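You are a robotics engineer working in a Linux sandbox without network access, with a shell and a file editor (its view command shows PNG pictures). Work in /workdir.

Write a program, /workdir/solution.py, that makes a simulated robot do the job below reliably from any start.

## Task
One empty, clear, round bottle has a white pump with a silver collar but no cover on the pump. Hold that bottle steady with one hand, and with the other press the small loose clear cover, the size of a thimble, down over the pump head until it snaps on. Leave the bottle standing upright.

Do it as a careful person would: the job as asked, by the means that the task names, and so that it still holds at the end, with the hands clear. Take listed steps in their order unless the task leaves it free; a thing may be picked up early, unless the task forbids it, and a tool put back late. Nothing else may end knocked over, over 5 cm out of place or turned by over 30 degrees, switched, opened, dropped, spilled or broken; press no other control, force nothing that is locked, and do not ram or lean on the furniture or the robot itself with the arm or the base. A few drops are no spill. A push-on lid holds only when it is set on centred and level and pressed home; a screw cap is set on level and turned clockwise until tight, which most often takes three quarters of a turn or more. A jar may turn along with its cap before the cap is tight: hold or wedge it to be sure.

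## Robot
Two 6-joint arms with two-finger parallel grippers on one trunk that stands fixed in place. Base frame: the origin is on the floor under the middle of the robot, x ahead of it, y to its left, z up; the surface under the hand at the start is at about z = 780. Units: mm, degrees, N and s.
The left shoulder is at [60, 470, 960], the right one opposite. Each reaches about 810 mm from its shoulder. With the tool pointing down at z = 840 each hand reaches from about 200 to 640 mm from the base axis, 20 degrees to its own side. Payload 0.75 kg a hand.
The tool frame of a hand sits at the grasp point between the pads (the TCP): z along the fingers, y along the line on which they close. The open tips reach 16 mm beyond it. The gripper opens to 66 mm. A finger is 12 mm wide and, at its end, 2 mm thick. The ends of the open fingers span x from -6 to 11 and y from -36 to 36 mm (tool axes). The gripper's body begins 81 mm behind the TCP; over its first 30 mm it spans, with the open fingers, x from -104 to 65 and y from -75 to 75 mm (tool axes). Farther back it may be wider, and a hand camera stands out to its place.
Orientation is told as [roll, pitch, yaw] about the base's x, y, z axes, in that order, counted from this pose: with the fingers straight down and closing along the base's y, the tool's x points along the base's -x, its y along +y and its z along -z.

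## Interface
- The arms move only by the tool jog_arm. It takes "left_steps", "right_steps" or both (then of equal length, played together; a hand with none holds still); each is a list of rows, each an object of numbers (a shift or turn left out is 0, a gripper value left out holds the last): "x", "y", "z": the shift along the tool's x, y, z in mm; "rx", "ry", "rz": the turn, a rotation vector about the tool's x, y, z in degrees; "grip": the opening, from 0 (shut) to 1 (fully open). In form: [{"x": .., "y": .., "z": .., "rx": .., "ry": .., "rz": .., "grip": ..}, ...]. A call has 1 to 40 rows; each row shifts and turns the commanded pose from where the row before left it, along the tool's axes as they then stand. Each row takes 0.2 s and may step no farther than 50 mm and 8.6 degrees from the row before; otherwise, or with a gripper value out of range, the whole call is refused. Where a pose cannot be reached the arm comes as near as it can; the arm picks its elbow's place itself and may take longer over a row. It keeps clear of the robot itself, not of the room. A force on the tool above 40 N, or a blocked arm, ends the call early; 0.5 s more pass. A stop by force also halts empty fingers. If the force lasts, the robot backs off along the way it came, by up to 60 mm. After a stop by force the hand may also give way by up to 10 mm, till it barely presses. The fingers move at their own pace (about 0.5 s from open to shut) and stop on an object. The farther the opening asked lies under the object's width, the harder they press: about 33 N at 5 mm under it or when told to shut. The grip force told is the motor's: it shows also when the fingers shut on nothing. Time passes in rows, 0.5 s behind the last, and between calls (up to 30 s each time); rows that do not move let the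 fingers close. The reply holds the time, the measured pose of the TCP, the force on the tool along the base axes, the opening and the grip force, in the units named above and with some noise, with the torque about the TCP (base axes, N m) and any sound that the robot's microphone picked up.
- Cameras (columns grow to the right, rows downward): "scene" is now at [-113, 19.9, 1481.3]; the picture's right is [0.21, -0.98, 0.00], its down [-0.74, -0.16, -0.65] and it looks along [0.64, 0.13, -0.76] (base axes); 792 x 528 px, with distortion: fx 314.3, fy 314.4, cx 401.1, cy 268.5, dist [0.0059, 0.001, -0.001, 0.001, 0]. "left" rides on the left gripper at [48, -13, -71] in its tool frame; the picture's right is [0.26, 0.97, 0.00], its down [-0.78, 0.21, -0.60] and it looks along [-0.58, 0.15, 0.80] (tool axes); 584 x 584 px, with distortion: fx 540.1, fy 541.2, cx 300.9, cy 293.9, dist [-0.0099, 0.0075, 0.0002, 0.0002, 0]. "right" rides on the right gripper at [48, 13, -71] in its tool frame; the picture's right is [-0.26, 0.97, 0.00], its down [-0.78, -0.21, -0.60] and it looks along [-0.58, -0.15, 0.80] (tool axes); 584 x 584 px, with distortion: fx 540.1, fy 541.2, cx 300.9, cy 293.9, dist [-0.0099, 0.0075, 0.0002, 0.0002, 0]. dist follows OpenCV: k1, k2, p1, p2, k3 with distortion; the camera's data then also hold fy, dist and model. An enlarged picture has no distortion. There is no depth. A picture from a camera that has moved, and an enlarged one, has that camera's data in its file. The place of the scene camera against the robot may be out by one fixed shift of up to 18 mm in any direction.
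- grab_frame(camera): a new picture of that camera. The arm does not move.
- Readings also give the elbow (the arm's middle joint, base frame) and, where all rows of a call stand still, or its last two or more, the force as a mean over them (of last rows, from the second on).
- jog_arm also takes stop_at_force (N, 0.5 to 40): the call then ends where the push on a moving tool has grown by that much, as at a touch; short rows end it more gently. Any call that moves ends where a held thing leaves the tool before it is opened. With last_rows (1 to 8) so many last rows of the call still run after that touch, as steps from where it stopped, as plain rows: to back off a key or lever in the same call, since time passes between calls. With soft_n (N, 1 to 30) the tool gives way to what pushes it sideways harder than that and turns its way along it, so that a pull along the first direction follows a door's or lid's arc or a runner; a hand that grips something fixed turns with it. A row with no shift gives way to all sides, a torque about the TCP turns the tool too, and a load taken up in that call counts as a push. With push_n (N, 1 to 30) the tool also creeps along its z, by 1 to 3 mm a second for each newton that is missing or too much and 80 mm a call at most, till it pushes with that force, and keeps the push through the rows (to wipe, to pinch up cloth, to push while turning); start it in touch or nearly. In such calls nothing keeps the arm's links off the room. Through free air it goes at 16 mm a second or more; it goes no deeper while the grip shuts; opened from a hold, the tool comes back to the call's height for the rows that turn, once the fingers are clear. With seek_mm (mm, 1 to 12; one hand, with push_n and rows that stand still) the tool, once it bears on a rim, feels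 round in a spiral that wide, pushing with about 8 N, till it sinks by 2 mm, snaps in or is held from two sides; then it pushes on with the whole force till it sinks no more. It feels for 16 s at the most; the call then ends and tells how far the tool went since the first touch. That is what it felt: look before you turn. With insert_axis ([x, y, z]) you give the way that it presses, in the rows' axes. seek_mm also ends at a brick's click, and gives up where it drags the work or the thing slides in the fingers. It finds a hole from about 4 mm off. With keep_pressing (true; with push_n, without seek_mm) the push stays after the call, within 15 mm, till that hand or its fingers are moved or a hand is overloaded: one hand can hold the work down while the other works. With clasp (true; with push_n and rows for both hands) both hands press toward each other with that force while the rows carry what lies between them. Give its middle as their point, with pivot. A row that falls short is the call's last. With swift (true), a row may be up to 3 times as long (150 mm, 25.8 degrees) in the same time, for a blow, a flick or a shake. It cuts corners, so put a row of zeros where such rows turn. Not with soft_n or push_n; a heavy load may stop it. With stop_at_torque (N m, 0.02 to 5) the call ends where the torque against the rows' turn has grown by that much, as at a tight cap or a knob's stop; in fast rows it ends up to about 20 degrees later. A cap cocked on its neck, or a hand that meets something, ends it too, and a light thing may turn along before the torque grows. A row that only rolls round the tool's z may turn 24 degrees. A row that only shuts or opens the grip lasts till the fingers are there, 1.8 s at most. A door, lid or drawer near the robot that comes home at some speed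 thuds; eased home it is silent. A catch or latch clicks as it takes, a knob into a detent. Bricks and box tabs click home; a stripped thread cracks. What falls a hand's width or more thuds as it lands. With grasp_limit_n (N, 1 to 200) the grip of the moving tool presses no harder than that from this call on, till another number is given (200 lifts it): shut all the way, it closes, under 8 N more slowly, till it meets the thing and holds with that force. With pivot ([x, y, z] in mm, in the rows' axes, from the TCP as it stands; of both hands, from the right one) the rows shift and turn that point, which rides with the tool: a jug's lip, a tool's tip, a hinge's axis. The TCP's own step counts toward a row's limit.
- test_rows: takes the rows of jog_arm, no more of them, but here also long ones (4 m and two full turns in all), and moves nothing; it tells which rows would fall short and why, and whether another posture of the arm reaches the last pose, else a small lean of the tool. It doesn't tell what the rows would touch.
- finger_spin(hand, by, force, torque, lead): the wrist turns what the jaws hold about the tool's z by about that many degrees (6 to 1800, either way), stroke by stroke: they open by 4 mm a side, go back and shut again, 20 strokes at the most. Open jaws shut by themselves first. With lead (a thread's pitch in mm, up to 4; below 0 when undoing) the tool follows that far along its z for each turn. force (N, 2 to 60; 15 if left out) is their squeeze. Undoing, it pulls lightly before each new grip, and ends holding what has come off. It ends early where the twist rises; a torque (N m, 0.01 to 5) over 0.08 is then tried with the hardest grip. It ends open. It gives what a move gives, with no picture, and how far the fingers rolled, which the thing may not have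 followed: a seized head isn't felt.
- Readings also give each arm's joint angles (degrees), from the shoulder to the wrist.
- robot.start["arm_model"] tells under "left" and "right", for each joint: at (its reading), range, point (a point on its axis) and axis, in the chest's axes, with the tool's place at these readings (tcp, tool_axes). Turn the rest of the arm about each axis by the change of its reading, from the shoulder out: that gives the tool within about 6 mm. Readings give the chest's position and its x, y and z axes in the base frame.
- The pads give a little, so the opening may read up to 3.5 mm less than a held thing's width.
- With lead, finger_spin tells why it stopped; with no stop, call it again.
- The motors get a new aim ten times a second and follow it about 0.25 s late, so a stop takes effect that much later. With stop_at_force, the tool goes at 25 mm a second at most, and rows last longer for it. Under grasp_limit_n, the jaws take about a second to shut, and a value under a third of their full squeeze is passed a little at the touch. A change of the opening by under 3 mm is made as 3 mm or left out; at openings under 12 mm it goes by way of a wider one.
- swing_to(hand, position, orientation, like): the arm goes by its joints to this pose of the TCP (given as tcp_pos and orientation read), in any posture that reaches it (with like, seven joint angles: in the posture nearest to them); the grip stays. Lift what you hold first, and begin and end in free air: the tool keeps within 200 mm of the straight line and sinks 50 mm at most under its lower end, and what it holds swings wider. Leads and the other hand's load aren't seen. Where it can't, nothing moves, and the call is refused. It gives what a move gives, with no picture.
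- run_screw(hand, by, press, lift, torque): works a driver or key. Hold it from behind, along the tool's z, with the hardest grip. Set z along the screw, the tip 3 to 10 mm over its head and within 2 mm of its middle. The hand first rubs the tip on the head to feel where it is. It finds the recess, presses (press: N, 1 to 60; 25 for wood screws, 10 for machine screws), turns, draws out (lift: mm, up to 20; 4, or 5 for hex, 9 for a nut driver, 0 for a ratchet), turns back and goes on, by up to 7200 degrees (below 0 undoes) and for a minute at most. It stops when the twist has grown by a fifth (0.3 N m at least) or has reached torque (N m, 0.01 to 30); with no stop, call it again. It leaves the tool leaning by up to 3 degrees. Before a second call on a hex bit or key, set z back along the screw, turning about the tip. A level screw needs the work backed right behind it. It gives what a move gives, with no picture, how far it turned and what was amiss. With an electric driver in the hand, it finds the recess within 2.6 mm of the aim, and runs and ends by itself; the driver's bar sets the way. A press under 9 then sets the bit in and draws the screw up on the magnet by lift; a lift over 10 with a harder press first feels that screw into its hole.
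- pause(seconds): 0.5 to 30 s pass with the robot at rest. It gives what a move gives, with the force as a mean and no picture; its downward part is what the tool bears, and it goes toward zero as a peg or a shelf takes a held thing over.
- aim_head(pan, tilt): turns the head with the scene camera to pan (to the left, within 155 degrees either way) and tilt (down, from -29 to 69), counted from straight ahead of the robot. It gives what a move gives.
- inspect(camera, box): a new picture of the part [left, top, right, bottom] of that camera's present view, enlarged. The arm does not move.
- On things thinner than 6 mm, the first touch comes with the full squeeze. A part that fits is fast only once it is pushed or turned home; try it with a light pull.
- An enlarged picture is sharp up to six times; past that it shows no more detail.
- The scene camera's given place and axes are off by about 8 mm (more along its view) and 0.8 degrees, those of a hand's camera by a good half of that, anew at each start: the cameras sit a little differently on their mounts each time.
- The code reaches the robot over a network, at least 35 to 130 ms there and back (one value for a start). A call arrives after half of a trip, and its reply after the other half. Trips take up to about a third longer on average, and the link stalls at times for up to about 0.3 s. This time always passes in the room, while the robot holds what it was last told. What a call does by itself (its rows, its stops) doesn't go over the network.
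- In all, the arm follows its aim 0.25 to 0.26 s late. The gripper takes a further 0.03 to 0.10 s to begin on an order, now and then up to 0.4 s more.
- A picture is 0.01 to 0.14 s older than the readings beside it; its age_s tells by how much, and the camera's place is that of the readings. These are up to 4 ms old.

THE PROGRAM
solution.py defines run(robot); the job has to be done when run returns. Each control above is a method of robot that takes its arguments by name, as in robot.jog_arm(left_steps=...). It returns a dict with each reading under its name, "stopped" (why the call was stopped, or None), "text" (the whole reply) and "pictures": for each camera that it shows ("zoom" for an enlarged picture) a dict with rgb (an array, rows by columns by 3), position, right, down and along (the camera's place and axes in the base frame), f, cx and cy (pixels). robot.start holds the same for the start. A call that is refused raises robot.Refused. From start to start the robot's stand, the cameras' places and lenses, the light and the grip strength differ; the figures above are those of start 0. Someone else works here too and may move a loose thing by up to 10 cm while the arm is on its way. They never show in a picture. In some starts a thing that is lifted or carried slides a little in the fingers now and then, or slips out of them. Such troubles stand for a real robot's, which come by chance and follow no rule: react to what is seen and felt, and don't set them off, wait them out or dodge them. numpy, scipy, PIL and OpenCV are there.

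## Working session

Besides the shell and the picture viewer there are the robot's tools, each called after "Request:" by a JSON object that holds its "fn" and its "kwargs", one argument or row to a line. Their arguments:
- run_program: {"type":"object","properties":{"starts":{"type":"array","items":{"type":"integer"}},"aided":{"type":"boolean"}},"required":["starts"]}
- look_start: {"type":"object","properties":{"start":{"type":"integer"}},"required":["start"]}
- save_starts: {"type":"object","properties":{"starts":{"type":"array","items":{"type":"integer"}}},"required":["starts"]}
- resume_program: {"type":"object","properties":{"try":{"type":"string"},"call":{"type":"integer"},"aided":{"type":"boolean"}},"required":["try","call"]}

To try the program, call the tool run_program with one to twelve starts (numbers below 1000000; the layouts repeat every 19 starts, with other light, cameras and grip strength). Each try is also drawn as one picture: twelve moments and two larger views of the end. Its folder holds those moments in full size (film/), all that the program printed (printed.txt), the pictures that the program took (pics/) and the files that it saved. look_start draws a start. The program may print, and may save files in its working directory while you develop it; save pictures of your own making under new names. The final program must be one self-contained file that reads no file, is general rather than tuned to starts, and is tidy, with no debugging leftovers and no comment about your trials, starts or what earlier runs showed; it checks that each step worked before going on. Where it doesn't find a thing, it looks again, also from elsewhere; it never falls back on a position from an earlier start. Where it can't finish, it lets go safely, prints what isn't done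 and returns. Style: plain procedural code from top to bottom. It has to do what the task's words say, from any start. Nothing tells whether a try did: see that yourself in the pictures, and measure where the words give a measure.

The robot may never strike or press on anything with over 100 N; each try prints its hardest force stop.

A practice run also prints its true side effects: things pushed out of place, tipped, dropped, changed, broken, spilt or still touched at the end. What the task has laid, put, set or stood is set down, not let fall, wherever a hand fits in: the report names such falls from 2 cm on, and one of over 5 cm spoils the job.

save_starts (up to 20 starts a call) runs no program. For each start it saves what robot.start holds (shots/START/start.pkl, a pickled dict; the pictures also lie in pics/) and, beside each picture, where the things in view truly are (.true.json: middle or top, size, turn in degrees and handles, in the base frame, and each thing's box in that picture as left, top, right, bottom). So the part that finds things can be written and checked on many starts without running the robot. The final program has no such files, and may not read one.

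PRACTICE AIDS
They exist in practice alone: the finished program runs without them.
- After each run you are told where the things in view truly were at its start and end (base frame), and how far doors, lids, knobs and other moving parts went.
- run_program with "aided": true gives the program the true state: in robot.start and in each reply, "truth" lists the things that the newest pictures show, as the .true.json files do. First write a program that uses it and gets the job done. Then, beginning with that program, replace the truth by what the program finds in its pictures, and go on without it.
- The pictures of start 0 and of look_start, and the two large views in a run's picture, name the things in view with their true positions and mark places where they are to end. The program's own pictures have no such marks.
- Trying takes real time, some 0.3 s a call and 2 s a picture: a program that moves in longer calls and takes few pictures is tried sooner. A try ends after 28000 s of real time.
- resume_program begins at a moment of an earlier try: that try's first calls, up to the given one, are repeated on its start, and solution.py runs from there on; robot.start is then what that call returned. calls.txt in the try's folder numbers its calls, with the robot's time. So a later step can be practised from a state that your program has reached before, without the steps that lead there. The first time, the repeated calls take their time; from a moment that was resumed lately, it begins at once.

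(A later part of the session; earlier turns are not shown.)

```bash
cd /workdir && cat dev/build.sh && dev/build.sh final && wc solution.py && cat solution.py | sed -n 1,420p
```

```text
#!/bin/bash
cd /workdir
cat dev/p1_head.py dev/p2_motion.py dev/p3_vision.py dev/p4_job.py > dev/core.py
if [ "$1" = final ]; then cp dev/core.py solution.py; else cat dev/core.py dev/wrap.py > solution.py; fi
python3 -c "import ast;ast.parse(open('solution.py').read())"
  789  4824 35880 solution.py
"""Snap the small clear cover onto the pump of the open bottle.

The left hand holds the bottle. The right hand sets the cover over the pump head and
presses it home with its shut fingertips. Lengths are in mm and angles in degrees.
"""
import cv2
import numpy as np
from scipy.spatial.transform import Rotation

UP = np.array([0.0, 0.0, 1.0])
DOWN = np.diag([-1.0, 1.0, -1.0])
SIDE = {"left": 1, "right": -1}
TABLE = 780.0
CLEAR_HEIGHT = 1050.0
PUMP_HEIGHT = 153.0
COVER_HEIGHT = 27.6
COVER_GRASP = 19.0  # above the cover's rim
BOTTLE_GRASP = -74.0  # from the pump's top
SNAPPED_DEPTH = 23.1  # a cover whose rim lies farther below the pump's top is home
GRIP_NEWTONS = {"left": 15, "right": 12}
MOST_PUSH_NEWTONS = 36

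# Where to look for things, in turn: a camera, and x and y on the table.
LOOKOUTS = [("scene", 440, -20), ("scene", 440, -240), ("scene", 440, 200), ("scene", 300, -20),
            ("right", 440, -20), ("left", 440, -20), ("right", 440, -240), ("left", 440, 200)]

# Round things, about their own z. The pump's origin is the top of its head, the cover's the middle of its rim.
#   walls: radius and height at both ends, points.
#   rims: which half, radius, height, fillet, facing, points.
#   solids: radius, bottom and top of what hides the outline behind it.
#   sure: the share of the outline that has to lie on edges for a fit to count.
PUMP = {"walls": [(7.69, -1.5, 7.81, -12.5, 14), (9.75, -15, 9.75, -22, 10), (13.36, -25, 13.36, -41, 12)],
        "rims": [("end", 7.69, 0, 1.2, 1, 16), ("end", 9.75, -14.15, 0.4, 1, 14), ("end", 13.36, -23.3, 0.8, 1, 14)],
        "solids": [(8.0, -14, -0.5), (9.95, -23.3, -14.1), (13.55, -43, -23.3)],
        "sure": 0.6}
BOTTLE = dict(PUMP, walls=PUMP["walls"] + [(18.4, -66, 18.4, -145, 20)], sure=0.55)
COVER = {"walls": [(10.8, 1, 10.59, 25.3, 24)],
         "rims": [("near", 10.8, 0, 0, -1, 14), ("far", 10.8, 0, 0, -1, 14), ("end", 10.59, COVER_HEIGHT, 1.6, 1, 14)],
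         "sure": 0.75}
NEAR_COVER = {"walls": COVER["walls"] + [(9.8, 2, 9.35, 24, 12)],
              "rims": [("near", 10.8, 0, 0, -1, 20), ("far", 9.8, 0.4, 0, -1, 20), ("far", 8.9, 26.6, 0, 1, 12),
                       ("near", 9.2, 26.8, 0, 1, 12), ("end", 10.59, COVER_HEIGHT, 1.6, 1, 20)],
              "sure": 0.5}
CROWN = {"walls": [(10.65, 17, 10.59, 25.3, 10)], "rims": [("end", 10.59, COVER_HEIGHT, 1.6, 1, 20)]}

# Leans to try, about a thing's own x and y.
UPRIGHT = [(0, 0)]
SIDEWAYS = [(angle, 0) for angle in range(-8, 9, 2)]
FORE_AND_AFT = [(0, angle) for angle in range(-16, 17, 4)]

# Edges of the open fingers in the tool frame: from, to, points.
FINGERS = {"edges": [((-0.5, 33, 15.1), (8.0, 33, 15.1), 12), ((-1.6, 33, 13.6), (-5.0, 33, -6.9), 14),
                     ((9.2, 34.5, 13.6), (11.9, 36.9, 3.1), 10), ((-1.8, -33, 17.2), (6.7, -33, 17.2), 12),
                     ((-2.8, -33, 15.7), (-6.2, -33, -4.8), 14), ((7.9, -35.4, 15.7), (10.7, -37.8, 5.2), 10)]}
PADS = np.array([2.5, 0.0, 3.0])
FINGERTIP = np.array([8.0, 0.0, 16.2])

# Joints in the order of the arm's model: base, shoulder, (none), elbow, forearm roll, wrist, tool roll.
# TRIM_SHARE weighs them in small corrections; STIFFNESS is in N m per degree.
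BASE, SHOULDER = 0, 1
TRIM_SHARE = np.array([1.0, 1.0, 0.0, 0.1, 0.1, 3.0, 0.0])
STIFFNESS = np.array([4.0, 4.0, np.inf, 6.0, 30.0, 30.0, 30.0])


# ---------------------------------------------------------------- geometry

def unit(v):
    return v / np.linalg.norm(v, axis=-1, keepdims=True)


def yaw(angle):
    return Rotation.from_euler("z", angle, degrees=True).as_matrix()


def turn_between(a, b):
    """The shortest turn that takes direction a to direction b."""
    return Rotation.align_vectors([b], [a])[0].as_matrix()


def tool_axes(heading, dip):
    """Tool axes with the fingers pointing along heading, dip below level, and closing sideways."""
    return yaw(heading) @ Rotation.from_euler("y", 90 + dip, degrees=True).as_matrix()


def bearing(hand, point):
    """The heading from a hand's shoulder to a point."""
    return np.degrees(np.arctan2(point[1] - 470 * SIDE[hand], point[0] - 60))


def behind(axes):
    """The level direction from the fingers to the wrist."""
    return -unit(axes[:, 2] * [1, 1, 0])


def forward(model, joints, point=(0.0, 0.0, 0.0)):
    """Place of a tool point, the tool's axes and how both move with each joint (per radian)."""
    turn, shift = np.eye(3), np.array(model["chest"], float)
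    angles = np.subtract(joints, model["at"])
    axes, pivots = [], []
    for axis, pivot, angle in zip(np.array(model["axis"]), np.array(model["point"]), angles):
        axes.append(turn @ axis)
        pivots.append(turn @ pivot + shift)
        step = Rotation.from_rotvec(axis * angle, degrees=True).as_matrix()
        turn, shift = turn @ step, turn @ (pivot - step @ pivot) + shift
    tool = turn @ np.array(model["tool_axes"]).T
    place = turn @ model["tcp"] + shift + tool @ point
    return place, tool, np.vstack([np.cross(axes, place - np.array(pivots)).T, 200 * np.array(axes).T])


def inverse(model, place, axes, joints):
    """Joint angles for a pose, starting from a guess."""
    low, high = np.array(model["range"]).T
    for _ in range(60):
        at, tool, jacobian = forward(model, joints)
        miss = np.r_[place - at, 200 * Rotation.from_matrix(axes @ tool.T).as_rotvec()]
        if np.linalg.norm(miss) < 0.03:
            break
        step = np.degrees(jacobian.T @ np.linalg.solve(jacobian @ jacobian.T + 25 * np.eye(6), miss))
        joints = np.clip(joints + step / max(1, np.abs(step).max() / 15), low, high)
    return np.array(joints)


# ---------------------------------------------------------------- moving

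def pose(rig, hand):
    """The measured place and axes of a tool."""
    turn = Rotation.from_euler("xyz", rig["now"][hand + "_orientation"], degrees=True)
    return np.array(rig["now"][hand + "_tcp_pos"], float), turn.as_matrix() @ DOWN


def joints_at(rig, hand, place, axes):
    return inverse(rig["model"][hand], place, axes, rig["now"][hand + "_joint angles"])


def gap(rig, hand):
    return rig["now"][hand + "_finger_gap"]


def jog(rig, hand, rows, **options):
    """Play rows on one hand, let the arm settle, and listen for the cover's snap. False if the arm was stopped."""
    rig["now"] = rig["robot"].jog_arm(**{hand + "_steps": rows + [{}, {}]}, **options)
    rig["snap"] = rig["snap"] or "snap" in rig["now"]["text"]
    if rig["now"]["stopped"]:
        rig["aim"][hand] = pose(rig, hand)
    return not rig["now"]["stopped"]


def set_grip(rig, hand, opening):
    jog(rig, hand, [{"grip": opening}], grasp_limit_n=GRIP_NEWTONS[hand])


def command(rig, hand, place, axes, pace=30.0):
    """Lead the commanded pose along a straight line, pace mm a row. False if the arm was stopped."""
    start, start_axes = rig["aim"][hand]
    turn = Rotation.from_matrix(start_axes.T @ axes).as_rotvec(degrees=True)
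    count = int(np.clip(np.ceil(max(np.linalg.norm(place - start) / pace, np.linalg.norm(turn) / 7)), 1, 38))
    rows = []
    for k in range(count):
        row_axes = start_axes @ Rotation.from_rotvec(turn * k / count, degrees=True).as_matrix()
        values = np.r_[row_axes.T @ (place - start), turn] / count
        rows.append(dict(zip(("x", "y", "z", "rx", "ry", "rz"), values.tolist())))
    if not jog(rig, hand, rows):
        return False
    rig["aim"][hand] = (place, axes)
    return True


def turn_joints(rig, hand, step, pace=15.0):
    """Turn the joints by step, taking up the slack that friction leaves in the base and the shoulder."""
    joints = joints_at(rig, hand, *pose(rig, hand))
    lead = joints_at(rig, hand, *rig["aim"][hand]) - joints
    for joint, least, back, ahead, most in ((BASE, 0.02, -0.08, 0.08, 1.0), (SHOULDER, 0.12, -1.4, 0.3, 0.9)):
        if step[joint] > least:
            lead[joint] = np.clip(lead[joint], ahead, most)
        elif step[joint] < -least:
            lead[joint] = min(lead[joint], back)
    return command(rig, hand, *forward(rig["model"][hand], joints + step + lead)[:2], pace)


def steer(rig, hand, place, axes):
    """Bring the measured pose to a pose near by."""
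    step = joints_at(rig, hand, place, axes) - joints_at(rig, hand, *pose(rig, hand))
    return turn_joints(rig, hand, step)


def trim(rig, hand, point, goal, sideways=0.4, upright=1.5, tries=4):
    """Bring a tool point to goal by small turns of the joints that follow best; the tool leans a little."""
    for _ in range(tries):
        place, axes = pose(rig, hand)
        miss = goal - place - axes @ point
        if np.hypot(*miss[:2]) < sideways and abs(miss[2]) < upright:
            break
        jacobian = forward(rig["model"][hand], joints_at(rig, hand, place, axes), point)[2][:3]
        step = TRIM_SHARE * (jacobian.T @ np.linalg.solve(jacobian * TRIM_SHARE @ jacobian.T, miss))
        if not turn_joints(rig, hand, np.degrees(step), 5.0):
            break


def bear_down(rig, hand, newtons):
    """Add to the downward push of a tool that is in touch, without moving or tilting it."""
    jacobian = forward(rig["model"][hand], joints_at(rig, hand, *pose(rig, hand)), FINGERTIP)[2]
    joints = joints_at(rig, hand, *rig["aim"][hand]) - newtons * jacobian[2] / 1000 / STIFFNESS
    return command(rig, hand, *forward(rig["model"][hand], joints)[:2], 4.0)


def withdraw(rig, hand):
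    """Draw a hand back along its fingers, then up and aside, out of the scene camera's way."""
    place, axes = pose(rig, hand)
    if place[2] < CLEAR_HEIGHT - 50:
        place = place - 80 * axes[:, 2] + 20 * UP
        command(rig, hand, place, axes)
        command(rig, hand, np.r_[place[:2], CLEAR_HEIGHT], axes)
    command(rig, hand, np.array([300.0, 270.0 * SIDE[hand], CLEAR_HEIGHT]), DOWN)


# ---------------------------------------------------------------- seeing

def project(picture, points):
    """Pixels of base-frame points."""
    offset = points - picture["position"]
    depth = np.maximum(offset @ picture["along"], 1.0)
    x, y = offset @ picture["right"] / depth, offset @ picture["down"] / depth
    k1, k2, p1, p2 = picture.get("dist", np.zeros(4))[:4]
    rr = np.minimum(x * x + y * y, 4.0)
    gain = 1 + k1 * rr + k2 * rr * rr
    x, y = x * gain + 2 * p1 * x * y + p2 * (rr + 2 * x * x), y * gain + p1 * (rr + 2 * y * y) + 2 * p2 * x * y
    return np.stack([picture["cx"] + picture["f"] * x, picture["cy"] + picture.get("fy", picture["f"]) * y], -1)


def on_level(picture, pixel, height):
    """Where a pixel's line of sight comes to a height."""
    u, v = pixel
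    for _ in range(3):
        x, y = (u - picture["cx"]) / picture["f"], (v - picture["cy"]) / picture["f"]
        way = picture["along"] + x * picture["right"] + y * picture["down"]
        u, v = np.add((u, v), pixel) - project(picture, picture["position"] + 100 * way)
    return picture["position"] + way * (height - picture["position"][2]) / min(way[2], -1e-3)


def round_outline(shape, eye):
    """Outline of a round thing in its own frame, seen from eye: points, tangents and which are not hidden."""
    reach, toward = max(np.hypot(*eye[:2]), 1e-6), np.arctan2(eye[1], eye[0])
    points, tangents = [], []
    for r0, h0, r1, h1, count in shape["walls"]:
        share = np.tile(np.linspace(0, 1, count), 2)
        radius, height = r0 + (r1 - r0) * share, h0 + (h1 - h0) * share
        turn = toward + np.arccos(np.minimum(radius / reach, 1.0)) * np.repeat([-1, 1], count)
        radial = np.column_stack([np.cos(turn), np.sin(turn), 0 * turn])
        points.append(np.outer(height, UP) + radius[:, None] * radial)
        tangents.append((h1 - h0) * UP + (r1 - r0) * radial)
    for half, radius, height, fillet, facing, count in shape["rims"]:
        far = half == "far" or (half == "end" and (eye[2] - height) * facing > 0)
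        turn = toward + np.linspace(-1.2, 1.2, count) + np.pi * far
        radial = np.column_stack([np.cos(turn), np.sin(turn), 0 * turn])
        core = (height - facing * fillet) * UP + (radius - fillet) * radial
        tangents.append(np.cross(UP, radial))
        outward = unit(np.cross(tangents[-1], core - eye))
        points.append(core + fillet * facing * outward * np.sign(outward[:, 2:]))
    points, tangents = np.vstack(points), np.vstack(tangents)
    sight = points[:, None] + np.linspace(0, 30, 16)[None, :, None] * unit(eye - points)[:, None]
    out, level = np.hypot(sight[..., 0], sight[..., 1]), sight[..., 2]
    seen = np.ones(len(points), bool)
    for radius, bottom, top in shape.get("solids", []):
        seen &= ~np.any((out < radius - 0.4) & (level > bottom + 0.2) & (level < top - 0.2), 1)
    return points, tangents, seen


def outline(picture, shape, place, axes, squash=0.0):
    """Pixels and normals of a thing's outline, and which are not hidden. Squash narrows it along its own y."""
    frame = axes * [1, 1 - squash, 1]
    if "edges" in shape:
        points = np.vstack([np.linspace(a, b, count) for a, b, count in shape["edges"]])
        tangents = np.vstack([np.tile(np.subtract(b, a), (count, 1)) for a, b, count in shape["edges"]])
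        seen = np.ones(len(points), bool)
    else:
        points, tangents, seen = round_outline(shape, np.linalg.solve(frame, picture["position"] - place))
    pixels = project(picture, place + points @ frame.T)
    along = unit(project(picture, place + (points + 0.05 * unit(tangents)) @ frame.T) - pixels + 1e-12)
    return pixels, along[:, ::-1] * [1, -1], seen


def in_view(picture, pixels):
    return np.all((pixels > 3) & (pixels < np.array(picture["rgb"].shape[1::-1]) - 4), -1)


def edge_field(rgb, blur, floor=2.0):
    """Edge direction (as a doubled angle) times a strength that levels off above floor."""
    soft = cv2.GaussianBlur(rgb.astype(np.float32), (0, 0), blur)
    gx, gy = cv2.Sobel(soft, -1, 1, 0) / 8, cv2.Sobel(soft, -1, 0, 1) / 8
    xx, xy, yy = (gx * gx).sum(-1), (gx * gy).sum(-1), (gy * gy).sum(-1)
    norm = xx + yy + floor * floor
    return (xx - yy) / norm, 2 * xy / norm


def match(field, pixels, normals, reach):
    """Mean agreement of an outline with the edges, for every pixel shift up to reach."""
    size = 2 * reach + 1
    total = np.zeros((size, size), np.float32)
    rows, columns = field[0].shape
    for (u, v), (nu, nv) in zip(np.round(pixels).astype(int) - reach, normals.tolist()):
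        u0, v0, u1, v1 = max(u, 0), max(v, 0), min(u + size, columns), min(v + size, rows)
        if u1 > u0 and v1 > v0:
            part = np.s_[v0:v1, u0:u1]
            total[v0 - v:v1 - v, u0 - u:u1 - u] += (nu * nu - nv * nv) * field[0][part] + 2 * nu * nv * field[1][part]
    return total / len(pixels)


def search(picture, shape, guess, reach_mm, leans, blur=1.3):
    """Poses within reach_mm of a guess, each with one of leans; the best agreement with the edges first."""
    field = edge_field(picture["rgb"], blur)
    sight = guess["place"] - picture["position"]
    spread = reach_mm / np.linalg.norm(sight)
    reach, steps = int(spread * picture["f"]), int(np.ceil(spread / 0.02))
    found = []
    for lean in leans:
        axes = guess["axes"] @ Rotation.from_rotvec([*lean, 0], degrees=True).as_matrix()
        for scale in np.exp(0.02 * np.arange(-steps, steps + 1)):
            place = picture["position"] + scale * sight
            pixels, normals, seen = outline(picture, shape, place, axes, guess.get("squash", 0.0))
            score = match(field, pixels[seen], normals[seen], reach)
            v, u = np.unravel_index(score.argmax(), score.shape)
            shift = ((u - reach) * picture["right"] + (v - reach) * picture["down"]) / picture["f"]
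            place = place + shift * scale * (sight @ picture["along"])
            found.append(dict(guess, place=place, axes=axes, score=score[v, u]))
    return sorted(found, key=lambda thing: -thing["score"])


def scan(picture, shape, height, tile=24):
    """Scores and places in the whole picture, at one height, where an upright thing agrees best with the edges."""
    field = edge_field(picture["rgb"], 1.0)
    found = []
    for v in range(tile, picture["rgb"].shape[0] + tile, 2 * tile):
        for u in range(tile, picture["rgb"].shape[1] + tile, 2 * tile):
            middle = on_level(picture, (u, v), height)
            if np.linalg.norm(middle[:2]) < 1000:
                pixels, normals, seen = outline(picture, shape, middle, np.eye(3))
                score = match(field, pixels[seen], normals[seen], tile)
                dv, du = np.unravel_index(score.argmax(), score.shape)
                found.append((score.max(), on_level(picture, (u + du - tile, v + dv - tile), height)))
    best = []
    for score, place in sorted(found, key=lambda item: -item[0]):
        if len(best) < 6 and all(np.linalg.norm(place - other) > 20 for _, other in best):
            best.append((score, place))
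    return best


def find_edges(image, pixels, normals, span):
    """Offset along each normal to the nearest clear edge, and that edge's weight."""
    steps = np.arange(-span - 1.5, span + 1.75, 0.5)
    values = 0.0
    for slide in range(-2, 3):
        at = pixels[:, None] + normals[:, None] * steps[None, :, None] + slide * normals[:, None, ::-1] * [-1, 1]
        values += cv2.remap(image, at.astype(np.float32), None, cv2.INTER_LINEAR, borderMode=cv2.BORDER_REPLICATE) / 5
    slope = np.linalg.norm(values[:, 2:] - values[:, :-2], axis=-1)
    peak = (slope[:, 1:-1] >= slope[:, :-2]) & (slope[:, 1:-1] > slope[:, 2:])
    merit = peak * np.sqrt(slope[:, 1:-1]) * np.exp(-0.5 * (steps[2:-2] / (0.7 * span)) ** 2)
    k, i = merit.argmax(1), np.arange(len(pixels))
    a, b, c = slope[i, k], slope[i, k + 1], slope[i, k + 2]
    offset = steps[k + 2] + 0.25 * (a - c) / np.minimum(a - 2 * b + c, -1e-6)
    found = merit.max(1) > 0
    return found * offset, found * b * b / (b * b + 9.0)


def refine(picture, shape, guess, sigmas=(30, 3, 1e-4), spans=(6, 5, 4, 3, 3, 2, 2, 2)):
    """Fit a thing to the edges; sigmas bound its shift, turn and squash. Quality is the share of outline on edges."""
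    image = cv2.GaussianBlur(picture["rgb"].astype(np.float32), (0, 0), 0.8)
    nudges = np.diag([0.02] * 6 + [1e-3])
    prior = np.diag(1 / np.repeat(sigmas, (3, 3, 1)) ** 2)
    state = np.zeros(7)

    def moved(by):
        turn = Rotation.from_rotvec(by[3:6], degrees=True).as_matrix()
        return guess["place"] + by[:3], guess["axes"] @ turn, guess.get("squash", 0.0) + by[6]

    for span in spans:
        pixels, normals, seen = outline(picture, shape, *moved(state))
        seen = seen & in_view(picture, pixels)
        if seen.sum() < 22:
            return dict(guess, quality=0.0)
        offsets, weights = find_edges(image, pixels[seen], normals[seen], span)
        shifts = [(outline(picture, shape, *moved(state + nudge))[0] - pixels) / nudge.sum() for nudge in nudges]
        jacobian = np.sum(np.array(shifts) * normals, -1).T[seen]
        weights = weights * (np.abs(jacobian[:, :6]).max(1) < 50)
        step = np.zeros(7)
        for _ in range(5):
            trust = weights / (1 + ((offsets - jacobian @ step) / (0.25 * span)) ** 2)
            weighted = jacobian.T * trust
            step = np.linalg.solve(weighted @ jacobian + prior, weighted @ offsets - prior @ state)
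        state = state + step
    place, axes, squash = moved(state)
    quality = np.mean(weights * (np.abs(offsets - jacobian @ step) < 0.8))
    return dict(guess, place=place, axes=axes, squash=squash, quality=quality)


def locate(picture, shape, guess, reach_mm, sigmas=(30, 3, 1e-4), leans=UPRIGHT):
    """A thing's pose within reach_mm of a guess, or None if it is not seen there."""
    if reach_mm > 10:
        guess = dict(guess, place=search(picture, shape, guess, reach_mm, leans[::2])[0]["place"])
    starts = search(picture, shape, guess, min(reach_mm, 10), leans)[:6]
    best = max((refine(picture, shape, start, sigmas) for start in starts), key=lambda fit: fit["quality"])
    return best if best["quality"] > shape["sure"] else None


def cover_depth(picture, pump):
    """How far below the pump's top the rim of a cover on it lies. None if there is no cover."""
    field = edge_field(picture["rgb"], 1.0)
    depths = np.arange(10, 26, 0.1)
    scores = []
    for depth in depths:
        pixels, normals, _ = outline(picture, CROWN, pump["place"] - depth * pump["axes"][:, 2], pump["axes"])
        scores.append(match(field, pixels, normals, 0).max())
    return depths[np.argmax(scores)] if max(scores) > 0.55 else None


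def find_mount(rig, hand, picture):
    """Where a camera sits in its tool's frame, as the open fingers in its picture tell."""
    place, axes = pose(rig, hand)
    rough = search(picture, FINGERS, {"place": place, "axes": axes}, 20, UPRIGHT, 2.0)[0]
    fingers = refine(picture, FINGERS, rough, (30, 1.5, 1e-4), (10, 8, 5, 3, 2, 2))
    return axes.T @ (picture["position"] - fingers["place"])
```

```bash
cd /workdir && sed -n 420,800p solution.py
```

```text
    return axes.T @ (picture["position"] - fingers["place"])


def look(rig, hand):
    """A picture from a hand's camera, placed by the tool's measured pose."""
    place, axes = pose(rig, hand)
    picture = rig["robot"].grab_frame(camera=hand)["pictures"][hand]
    return dict(picture, position=place + axes @ rig["mount"][hand])


def into_tool(thing, tool):
    return dict(thing, place=tool[1].T @ (thing["place"] - tool[0]), axes=tool[1].T @ thing["axes"])


def out_of_tool(thing, tool):
    return dict(thing, place=tool[0] + tool[1] @ thing["place"], axes=tool[1] @ thing["axes"])


# ---------------------------------------------------------------- finding things on the table

def zoom_on(rig, point):
    """An enlarged scene picture round a point."""
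    robot = rig["robot"]
    way = point - robot.start["pictures"]["scene"]["position"]
    pan, tilt = np.degrees([np.arctan2(way[1], way[0]), np.arctan2(-way[2], np.hypot(*way[:2]))])
    rig["now"] = robot.aim_head(pan=float(pan), tilt=float(min(tilt, 68)))
    picture = robot.grab_frame(camera="scene")["pictures"]["scene"]
    middle, half = project(picture, point), picture["f"] * np.array([0.36, 0.24])
    box = np.clip([middle - half, middle + half], 0, picture["rgb"].shape[1::-1])
    return robot.inspect(camera="scene", box=box.astype(int).ravel().tolist())["pictures"]["zoom"]


def view_of(rig, camera, x, y):
    """A picture of the table round a place, from the head or from a hand held high over it."""
    if camera == "scene":
        return zoom_on(rig, np.array([x, y, TABLE + 40]))
    command(rig, camera, np.array([x - 170, y + 50 * SIDE[camera], CLEAR_HEIGHT]), DOWN)
    picture = look(rig, camera)
    withdraw(rig, camera)
    return picture


def sightings(picture, shape, found, least):
    """Of the scores and places that scan has found, the places that rate over least, with their fits; best first."""
    rated = []
    for score, place in found:
        fit = refine(picture, shape, {"place": place, "axes": np.eye(3)}, (5, 1, 1e-4), (2, 2, 2))
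        rated.append(((score + fit["quality"]) / 2, place, fit))
    return [(place, fit) for rating, place, fit in sorted(rated, key=lambda item: -item[0]) if rating > least]


def find_bottle(rig, covered=False):
    """The top of a standing bottle's pump, bare or with a cover on it, or None."""
    for lookout in LOOKOUTS:
        picture = view_of(rig, *lookout)
        for top, fit in sightings(picture, BOTTLE, scan(picture, PUMP, TABLE + PUMP_HEIGHT), 0.65):
            if (cover_depth(picture, fit) is not None) == covered:
                return top
    return None


def find_cover(rig, top):
    """The place where the loose cover stands, or None. The pump, which looks much like it, is passed over."""
    for lookout in LOOKOUTS:
        picture = view_of(rig, *lookout)
        behind_pump = on_level(picture, project(picture, top - 20 * UP), TABLE)
        for spot, _ in sightings(picture, COVER, scan(picture, COVER, TABLE), 0.72):
            if np.linalg.norm(spot - behind_pump) > 50:
                return spot
    return None


# ---------------------------------------------------------------- taking hold

def close_in(rig, hand, shape, thing, grasp, height, stages):
    """Bring the open pads round a standing thing, at a height on its axis. The thing's pose, or None.

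    Each stage tells how far round to search for the thing, and then how far behind and above the grasp to go.
    """
    for reach, away, above in stages:
        thing = locate(look(rig, hand), shape, thing, reach, leans=SIDEWAYS)
        if thing is None:
            return None
        level = turn_between(UP, thing["axes"][:, 2])
        goal = thing["place"] + level @ ((height + above) * UP + away * behind(grasp) - grasp @ PADS)
        if not steer(rig, hand, goal, level @ grasp):
            return None
    return locate(look(rig, hand), shape, thing, 6, leans=SIDEWAYS)


def squash_at(rig):
    """By what share the right fingers narrow the cover."""
    return float(np.clip((21.1 - gap(rig, "right")) / 21.6, 0, 0.2))


def has_cover(rig):
    return 15 < gap(rig, "right") < 24


def has_bottle(rig):
    return 30 < gap(rig, "left") < 40


def pick_cover(rig, spot, heading):
    """Take the standing cover in the right hand, and note where it stood and how it is held. False if that failed."""
    grasp = tool_axes(heading, 48)
    if not command(rig, "right", spot + 100 * behind(grasp) + 70 * UP, grasp):
        return False
    cover = {"place": spot, "axes": yaw(heading)}
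    cover = close_in(rig, "right", COVER, cover, grasp, COVER_GRASP, [(60, 45, 31), (12, 15, 14), (8, 0, 0)])
    if cover is None:
        return False
    trim(rig, "right", PADS, cover["place"] + COVER_GRASP * cover["axes"][:, 2], 1.0, 2.0)
    set_grip(rig, "right", 0.0)
    cover = locate(look(rig, "right"), COVER, dict(cover, squash=squash_at(rig)), 4, (30, 3, 0.02))
    if cover is None or not has_cover(rig):
        set_grip(rig, "right", 1.0)
        return False
    place, axes = pose(rig, "right")
    rig["stood"], rig["held"] = (cover["place"], axes), into_tool(cover, (place, axes))
    steer(rig, "right", place + 25 * UP, axes)
    return True


def grip_bottle(rig, top, heading):
    """Take the bottle in the left hand where it stands. The top of its pump as that hand saw it, or None."""
    grasp = tool_axes(heading, 3)
    if not (command(rig, "left", top + 160 * behind(grasp) + 20 * UP, tool_axes(heading + 8, 20))
            and command(rig, "left", top + 130 * behind(grasp) - 55 * UP, grasp)):
        return None
    bottle = {"place": top, "axes": yaw(heading)}
    bottle = close_in(rig, "left", BOTTLE, bottle, grasp, BOTTLE_GRASP, [(60, 45, 0), (14, 12, 0), (8, 0, 0)])
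    if bottle is None:
        return None
    trim(rig, "left", PADS, bottle["place"] + BOTTLE_GRASP * bottle["axes"][:, 2], 1.2, 5.0)
    set_grip(rig, "left", 0.0)
    return bottle["place"] if has_bottle(rig) else None


def hold_bottle(rig):
    """Find the bottle afresh and take hold of it. The top of its pump, or None."""
    for turn in (15, 25, 5):
        top = find_bottle(rig)
        if top is None:
            break
        gripped = grip_bottle(rig, top, bearing("left", top) + turn)
        if gripped is not None:
            return (top + gripped) / 2 if np.linalg.norm(top - gripped) < 45 else gripped
        let_go(rig, "left")
    return None


def let_go(rig, hand):
    set_grip(rig, hand, 1.0)
    withdraw(rig, hand)


def put_back(rig):
    """Stand the held cover where it was picked up."""
    rim, axes = rig["stood"]
    place = rim - axes @ rig["held"]["place"]
    command(rig, "right", place + (PUMP_HEIGHT + 55) * UP, axes)
    command(rig, "right", place + 30 * UP, axes)
    steer(rig, "right", place + 12 * UP, axes)
    steer(rig, "right", place, axes)


def clear_hands(rig):
    """Put down what is held and withdraw. An empty right hand goes first, as it may stand over the left."""
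    if has_cover(rig):
        let_go(rig, "left")
        put_back(rig)
    let_go(rig, "right")
    let_go(rig, "left")


# ---------------------------------------------------------------- setting the cover on the pump

def stand_by(rig, top, above=55):
    """Carry the cover up, and then to a place from which the right camera sees the pump past the fingers."""
    place, axes = pose(rig, "right")
    grasp = tool_axes(bearing("right", top), 48)
    goal = top + 120 * behind(grasp) + above * UP + 22 * grasp[:, 1] - grasp @ rig["held"]["place"]
    if place[2] < goal[2] - 30:
        command(rig, "right", np.r_[place[:2], goal[2]], axes)
    command(rig, "right", goal, grasp)


def see_held(rig, picture):
    """Renew the cover's pose in the tool's frame if it has slid in the fingers."""
    guess = dict(out_of_tool(rig["held"], pose(rig, "right")), squash=squash_at(rig))
    still = refine(picture, NEAR_COVER, guess, (0.2, 0.5, 0.01), (2, 2))
    moved = locate(picture, NEAR_COVER, guess, 18, (30, 4, 0.01), FORE_AND_AFT)
    if moved is not None and moved["quality"] > still["quality"] + 0.1:
        rig["held"] = into_tool(moved, pose(rig, "right"))


def line_up(rig, pump, away, above):
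    """Bring the cover's rim to a place behind and above the pump's top, its axis along the pump's."""
    held, axes = rig["held"], pose(rig, "right")[1]
    axes = turn_between(axes @ held["axes"][:, 2], pump["axes"][:, 2]) @ axes
    rim = pump["place"] + above * pump["axes"][:, 2] + away * behind(axes)
    return steer(rig, "right", rim - axes @ held["place"], axes)


def bring_over(rig, top):
    """Carry the cover to just above the pump head, looking on the way. The pump's pose, or None."""
    for above in (55, 80, 35):
        stand_by(rig, top, above)
        pump = {"place": top, "axes": yaw(bearing("right", top))}
        pump = locate(look(rig, "right"), PUMP, pump, 45, leans=SIDEWAYS)
        if pump is not None:
            break
    for away, above, reach in ((75, 30, 35), (35, 14, 12)):
        if pump is None or not line_up(rig, pump, away, above):
            return None
        picture = look(rig, "right")
        pump = locate(picture, PUMP, pump, reach, leans=SIDEWAYS)
        see_held(rig, picture)
    return pump if pump is not None and has_cover(rig) and line_up(rig, pump, 0, 10) else None


def lower_cover(rig, pump):
    """Lower the cover by eye until the pump head is inside it, and let go. The pump's pose, or None if that failed."""
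    height, unseen = 10, 0
    for step in range(18):
        picture = look(rig, "right")
        seen = locate(picture, PUMP, pump, 3, (30, 2 if height > 0 else 0.2, 1e-4))
        pump, unseen = (pump, unseen + 1) if seen is None else (seen, 0)
        if height > -2:
            see_held(rig, picture)
        offset = pump["axes"].T @ (out_of_tool(rig["held"], pose(rig, "right"))["place"] - pump["place"])
        aside, height = np.hypot(*offset[:2]), offset[2]
        if height < -10 or unseen > 3 or not has_cover(rig):
            break
        if height < -2:
            goal, tries = -12.5, 2
        elif unseen or height > 5 or aside > 0.7 + step / 20:
            goal, tries = 3, 4
        else:
            goal, tries = -5, 1
        trim(rig, "right", rig["held"]["place"], pump["place"] + goal * pump["axes"][:, 2], tries=tries)
    if has_cover(rig) and height > -8:
        return None
    set_grip(rig, "right", 0.6)
    return pump


# ---------------------------------------------------------------- pressing it home

def point_at(rig, point):
    """Bring the right fingertips to a point without turning the hand."""
    axes = pose(rig, "right")[1]
    steer(rig, "right", point - axes @ FINGERTIP, axes)


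def lift_clear(rig, crown):
    """Raise the right fingertips well above the cover's crown."""
    for _ in range(4):
        point_at(rig, crown + 20 * UP)
        place, axes = pose(rig, "right")
        if (place + axes @ FINGERTIP)[2] > crown[2] + 9:
            break


def press_cover(rig, pump, depth):
    """Press on the cover's crown with the shut right fingertips, ever harder, until it snaps; then draw back."""
    axis = pump["axes"][:, 2]
    crown = pump["place"] + (COVER_HEIGHT - depth) * axis
    lift_clear(rig, crown)
    set_grip(rig, "right", 0.0)
    trim(rig, "right", FINGERTIP, crown + 4 * axis, 0.8, tries=6)
    trim(rig, "right", FINGERTIP, crown - axis, tries=1)
    rest = rig["aim"]["right"]
    for _ in range(12):
        if not bear_down(rig, "right", 4) or rig["snap"] or rig["now"]["right_force"][2] > MOST_PUSH_NEWTONS:
            break
    command(rig, "right", *rest, 10.0)
    lift_clear(rig, crown)
    set_grip(rig, "right", 0.6)
    point_at(rig, crown + 20 * behind(rest[1]))


def see_seat(rig, pump):
    """The pump's pose, and the depth of the cover on it or None. The open right hand draws back to look again."""
    for away in (35, 55, None):
        picture = look(rig, "right")
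        seen = locate(picture, PUMP, pump, 10, (30, 0.5, 1e-4))
        depth = None if seen is None else cover_depth(picture, seen)
        if depth is not None:
            return seen, depth
        if away is not None:
            point_at(rig, pump["place"] + 10 * UP + away * behind(pose(rig, "right")[1]))
    return pump, None


def is_home(rig, depth):
    return depth is not None and (rig["snap"] or depth > SNAPPED_DEPTH)


def snap_on(rig, pump):
    """Press the cover that sits on the pump until it is home. Its depth as seen last, or None if it is not there."""
    pump, depth = see_seat(rig, pump)
    for _ in range(3):
        if depth is None or not has_bottle(rig):
            break
        press_cover(rig, pump, depth)
        pump, depth = see_seat(rig, pump)
        if is_home(rig, depth):
            break
    return depth


# ---------------------------------------------------------------- the job

def do_job(rig):
    """Do the job, starting over from a slightly different side where a step fails. What is left undone, or None."""
    for turn in (0, 10, -5, 20, 5, 15):
        clear_hands(rig)
        top = find_bottle(rig)
        if top is None:
            return "the bottle was not found, so the cover is not on"
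        spot = find_cover(rig, top)
        if spot is None:
            return "the cover was not found standing on the table, so it is not on"
        if not pick_cover(rig, spot, bearing("right", spot) - 35 + turn):
            continue
        stand_by(rig, top)
        if not has_cover(rig):
            continue

        top = hold_bottle(rig)
        if top is None:
            return "the bottle could not be held, so the cover is not on"
        pump = bring_over(rig, top)
        pump = None if pump is None else lower_cover(rig, pump)
        if pump is None:
            stand_by(rig, top)
            continue

        depth = snap_on(rig, pump)
        if depth is None:
            continue
        if not is_home(rig, depth):
            return "the cover sits on the pump but has not snapped on"

        clear_hands(rig)
        seen = find_bottle(rig, covered=True)
        if seen is None or np.linalg.norm(seen - top) > 100:
            return "the cover snapped on, but the bottle was not seen standing with it afterwards"
        return None
    return "the cover could not be set on the pump"


def run(robot):
    start = robot.start
    rig = {"robot": robot, "now": start, "snap": False, "model": {}, "aim": {}, "mount": {}}
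    for hand in SIDE:
        rig["model"][hand] = dict(start["arm_model"][hand], chest=start["chest position"])
        rig["aim"][hand] = pose(rig, hand)
        rig["mount"][hand] = find_mount(rig, hand, start["pictures"][hand])
    try:
        undone = do_job(rig)
    except robot.Refused as refusal:
        undone = "the cover is not known to be on, as the robot refused a call: %s" % refusal
    if undone is None:
        print("Done: the cover is on and the bottle stands.")
    else:
        clear_hands(rig)
        print("Not done: " + undone)
```

```bash
cd /workdir && sed -i '1s/.*/"""Snap the small clear cover onto the bottle whose pump is bare./' dev/p1_head.py && dev/build.sh final && head -6 solution.py && python3 -c "import solution" && ls
```

```text
"""Snap the small clear cover onto the bottle whose pump is bare.

The left hand holds the bottle. The right hand sets the cover over the pump head and
presses it home with its shut fingertips. Lengths are in mm and angles in degrees.
"""
import cv2
dev
pics
runs
shots
solution.py
start0
```

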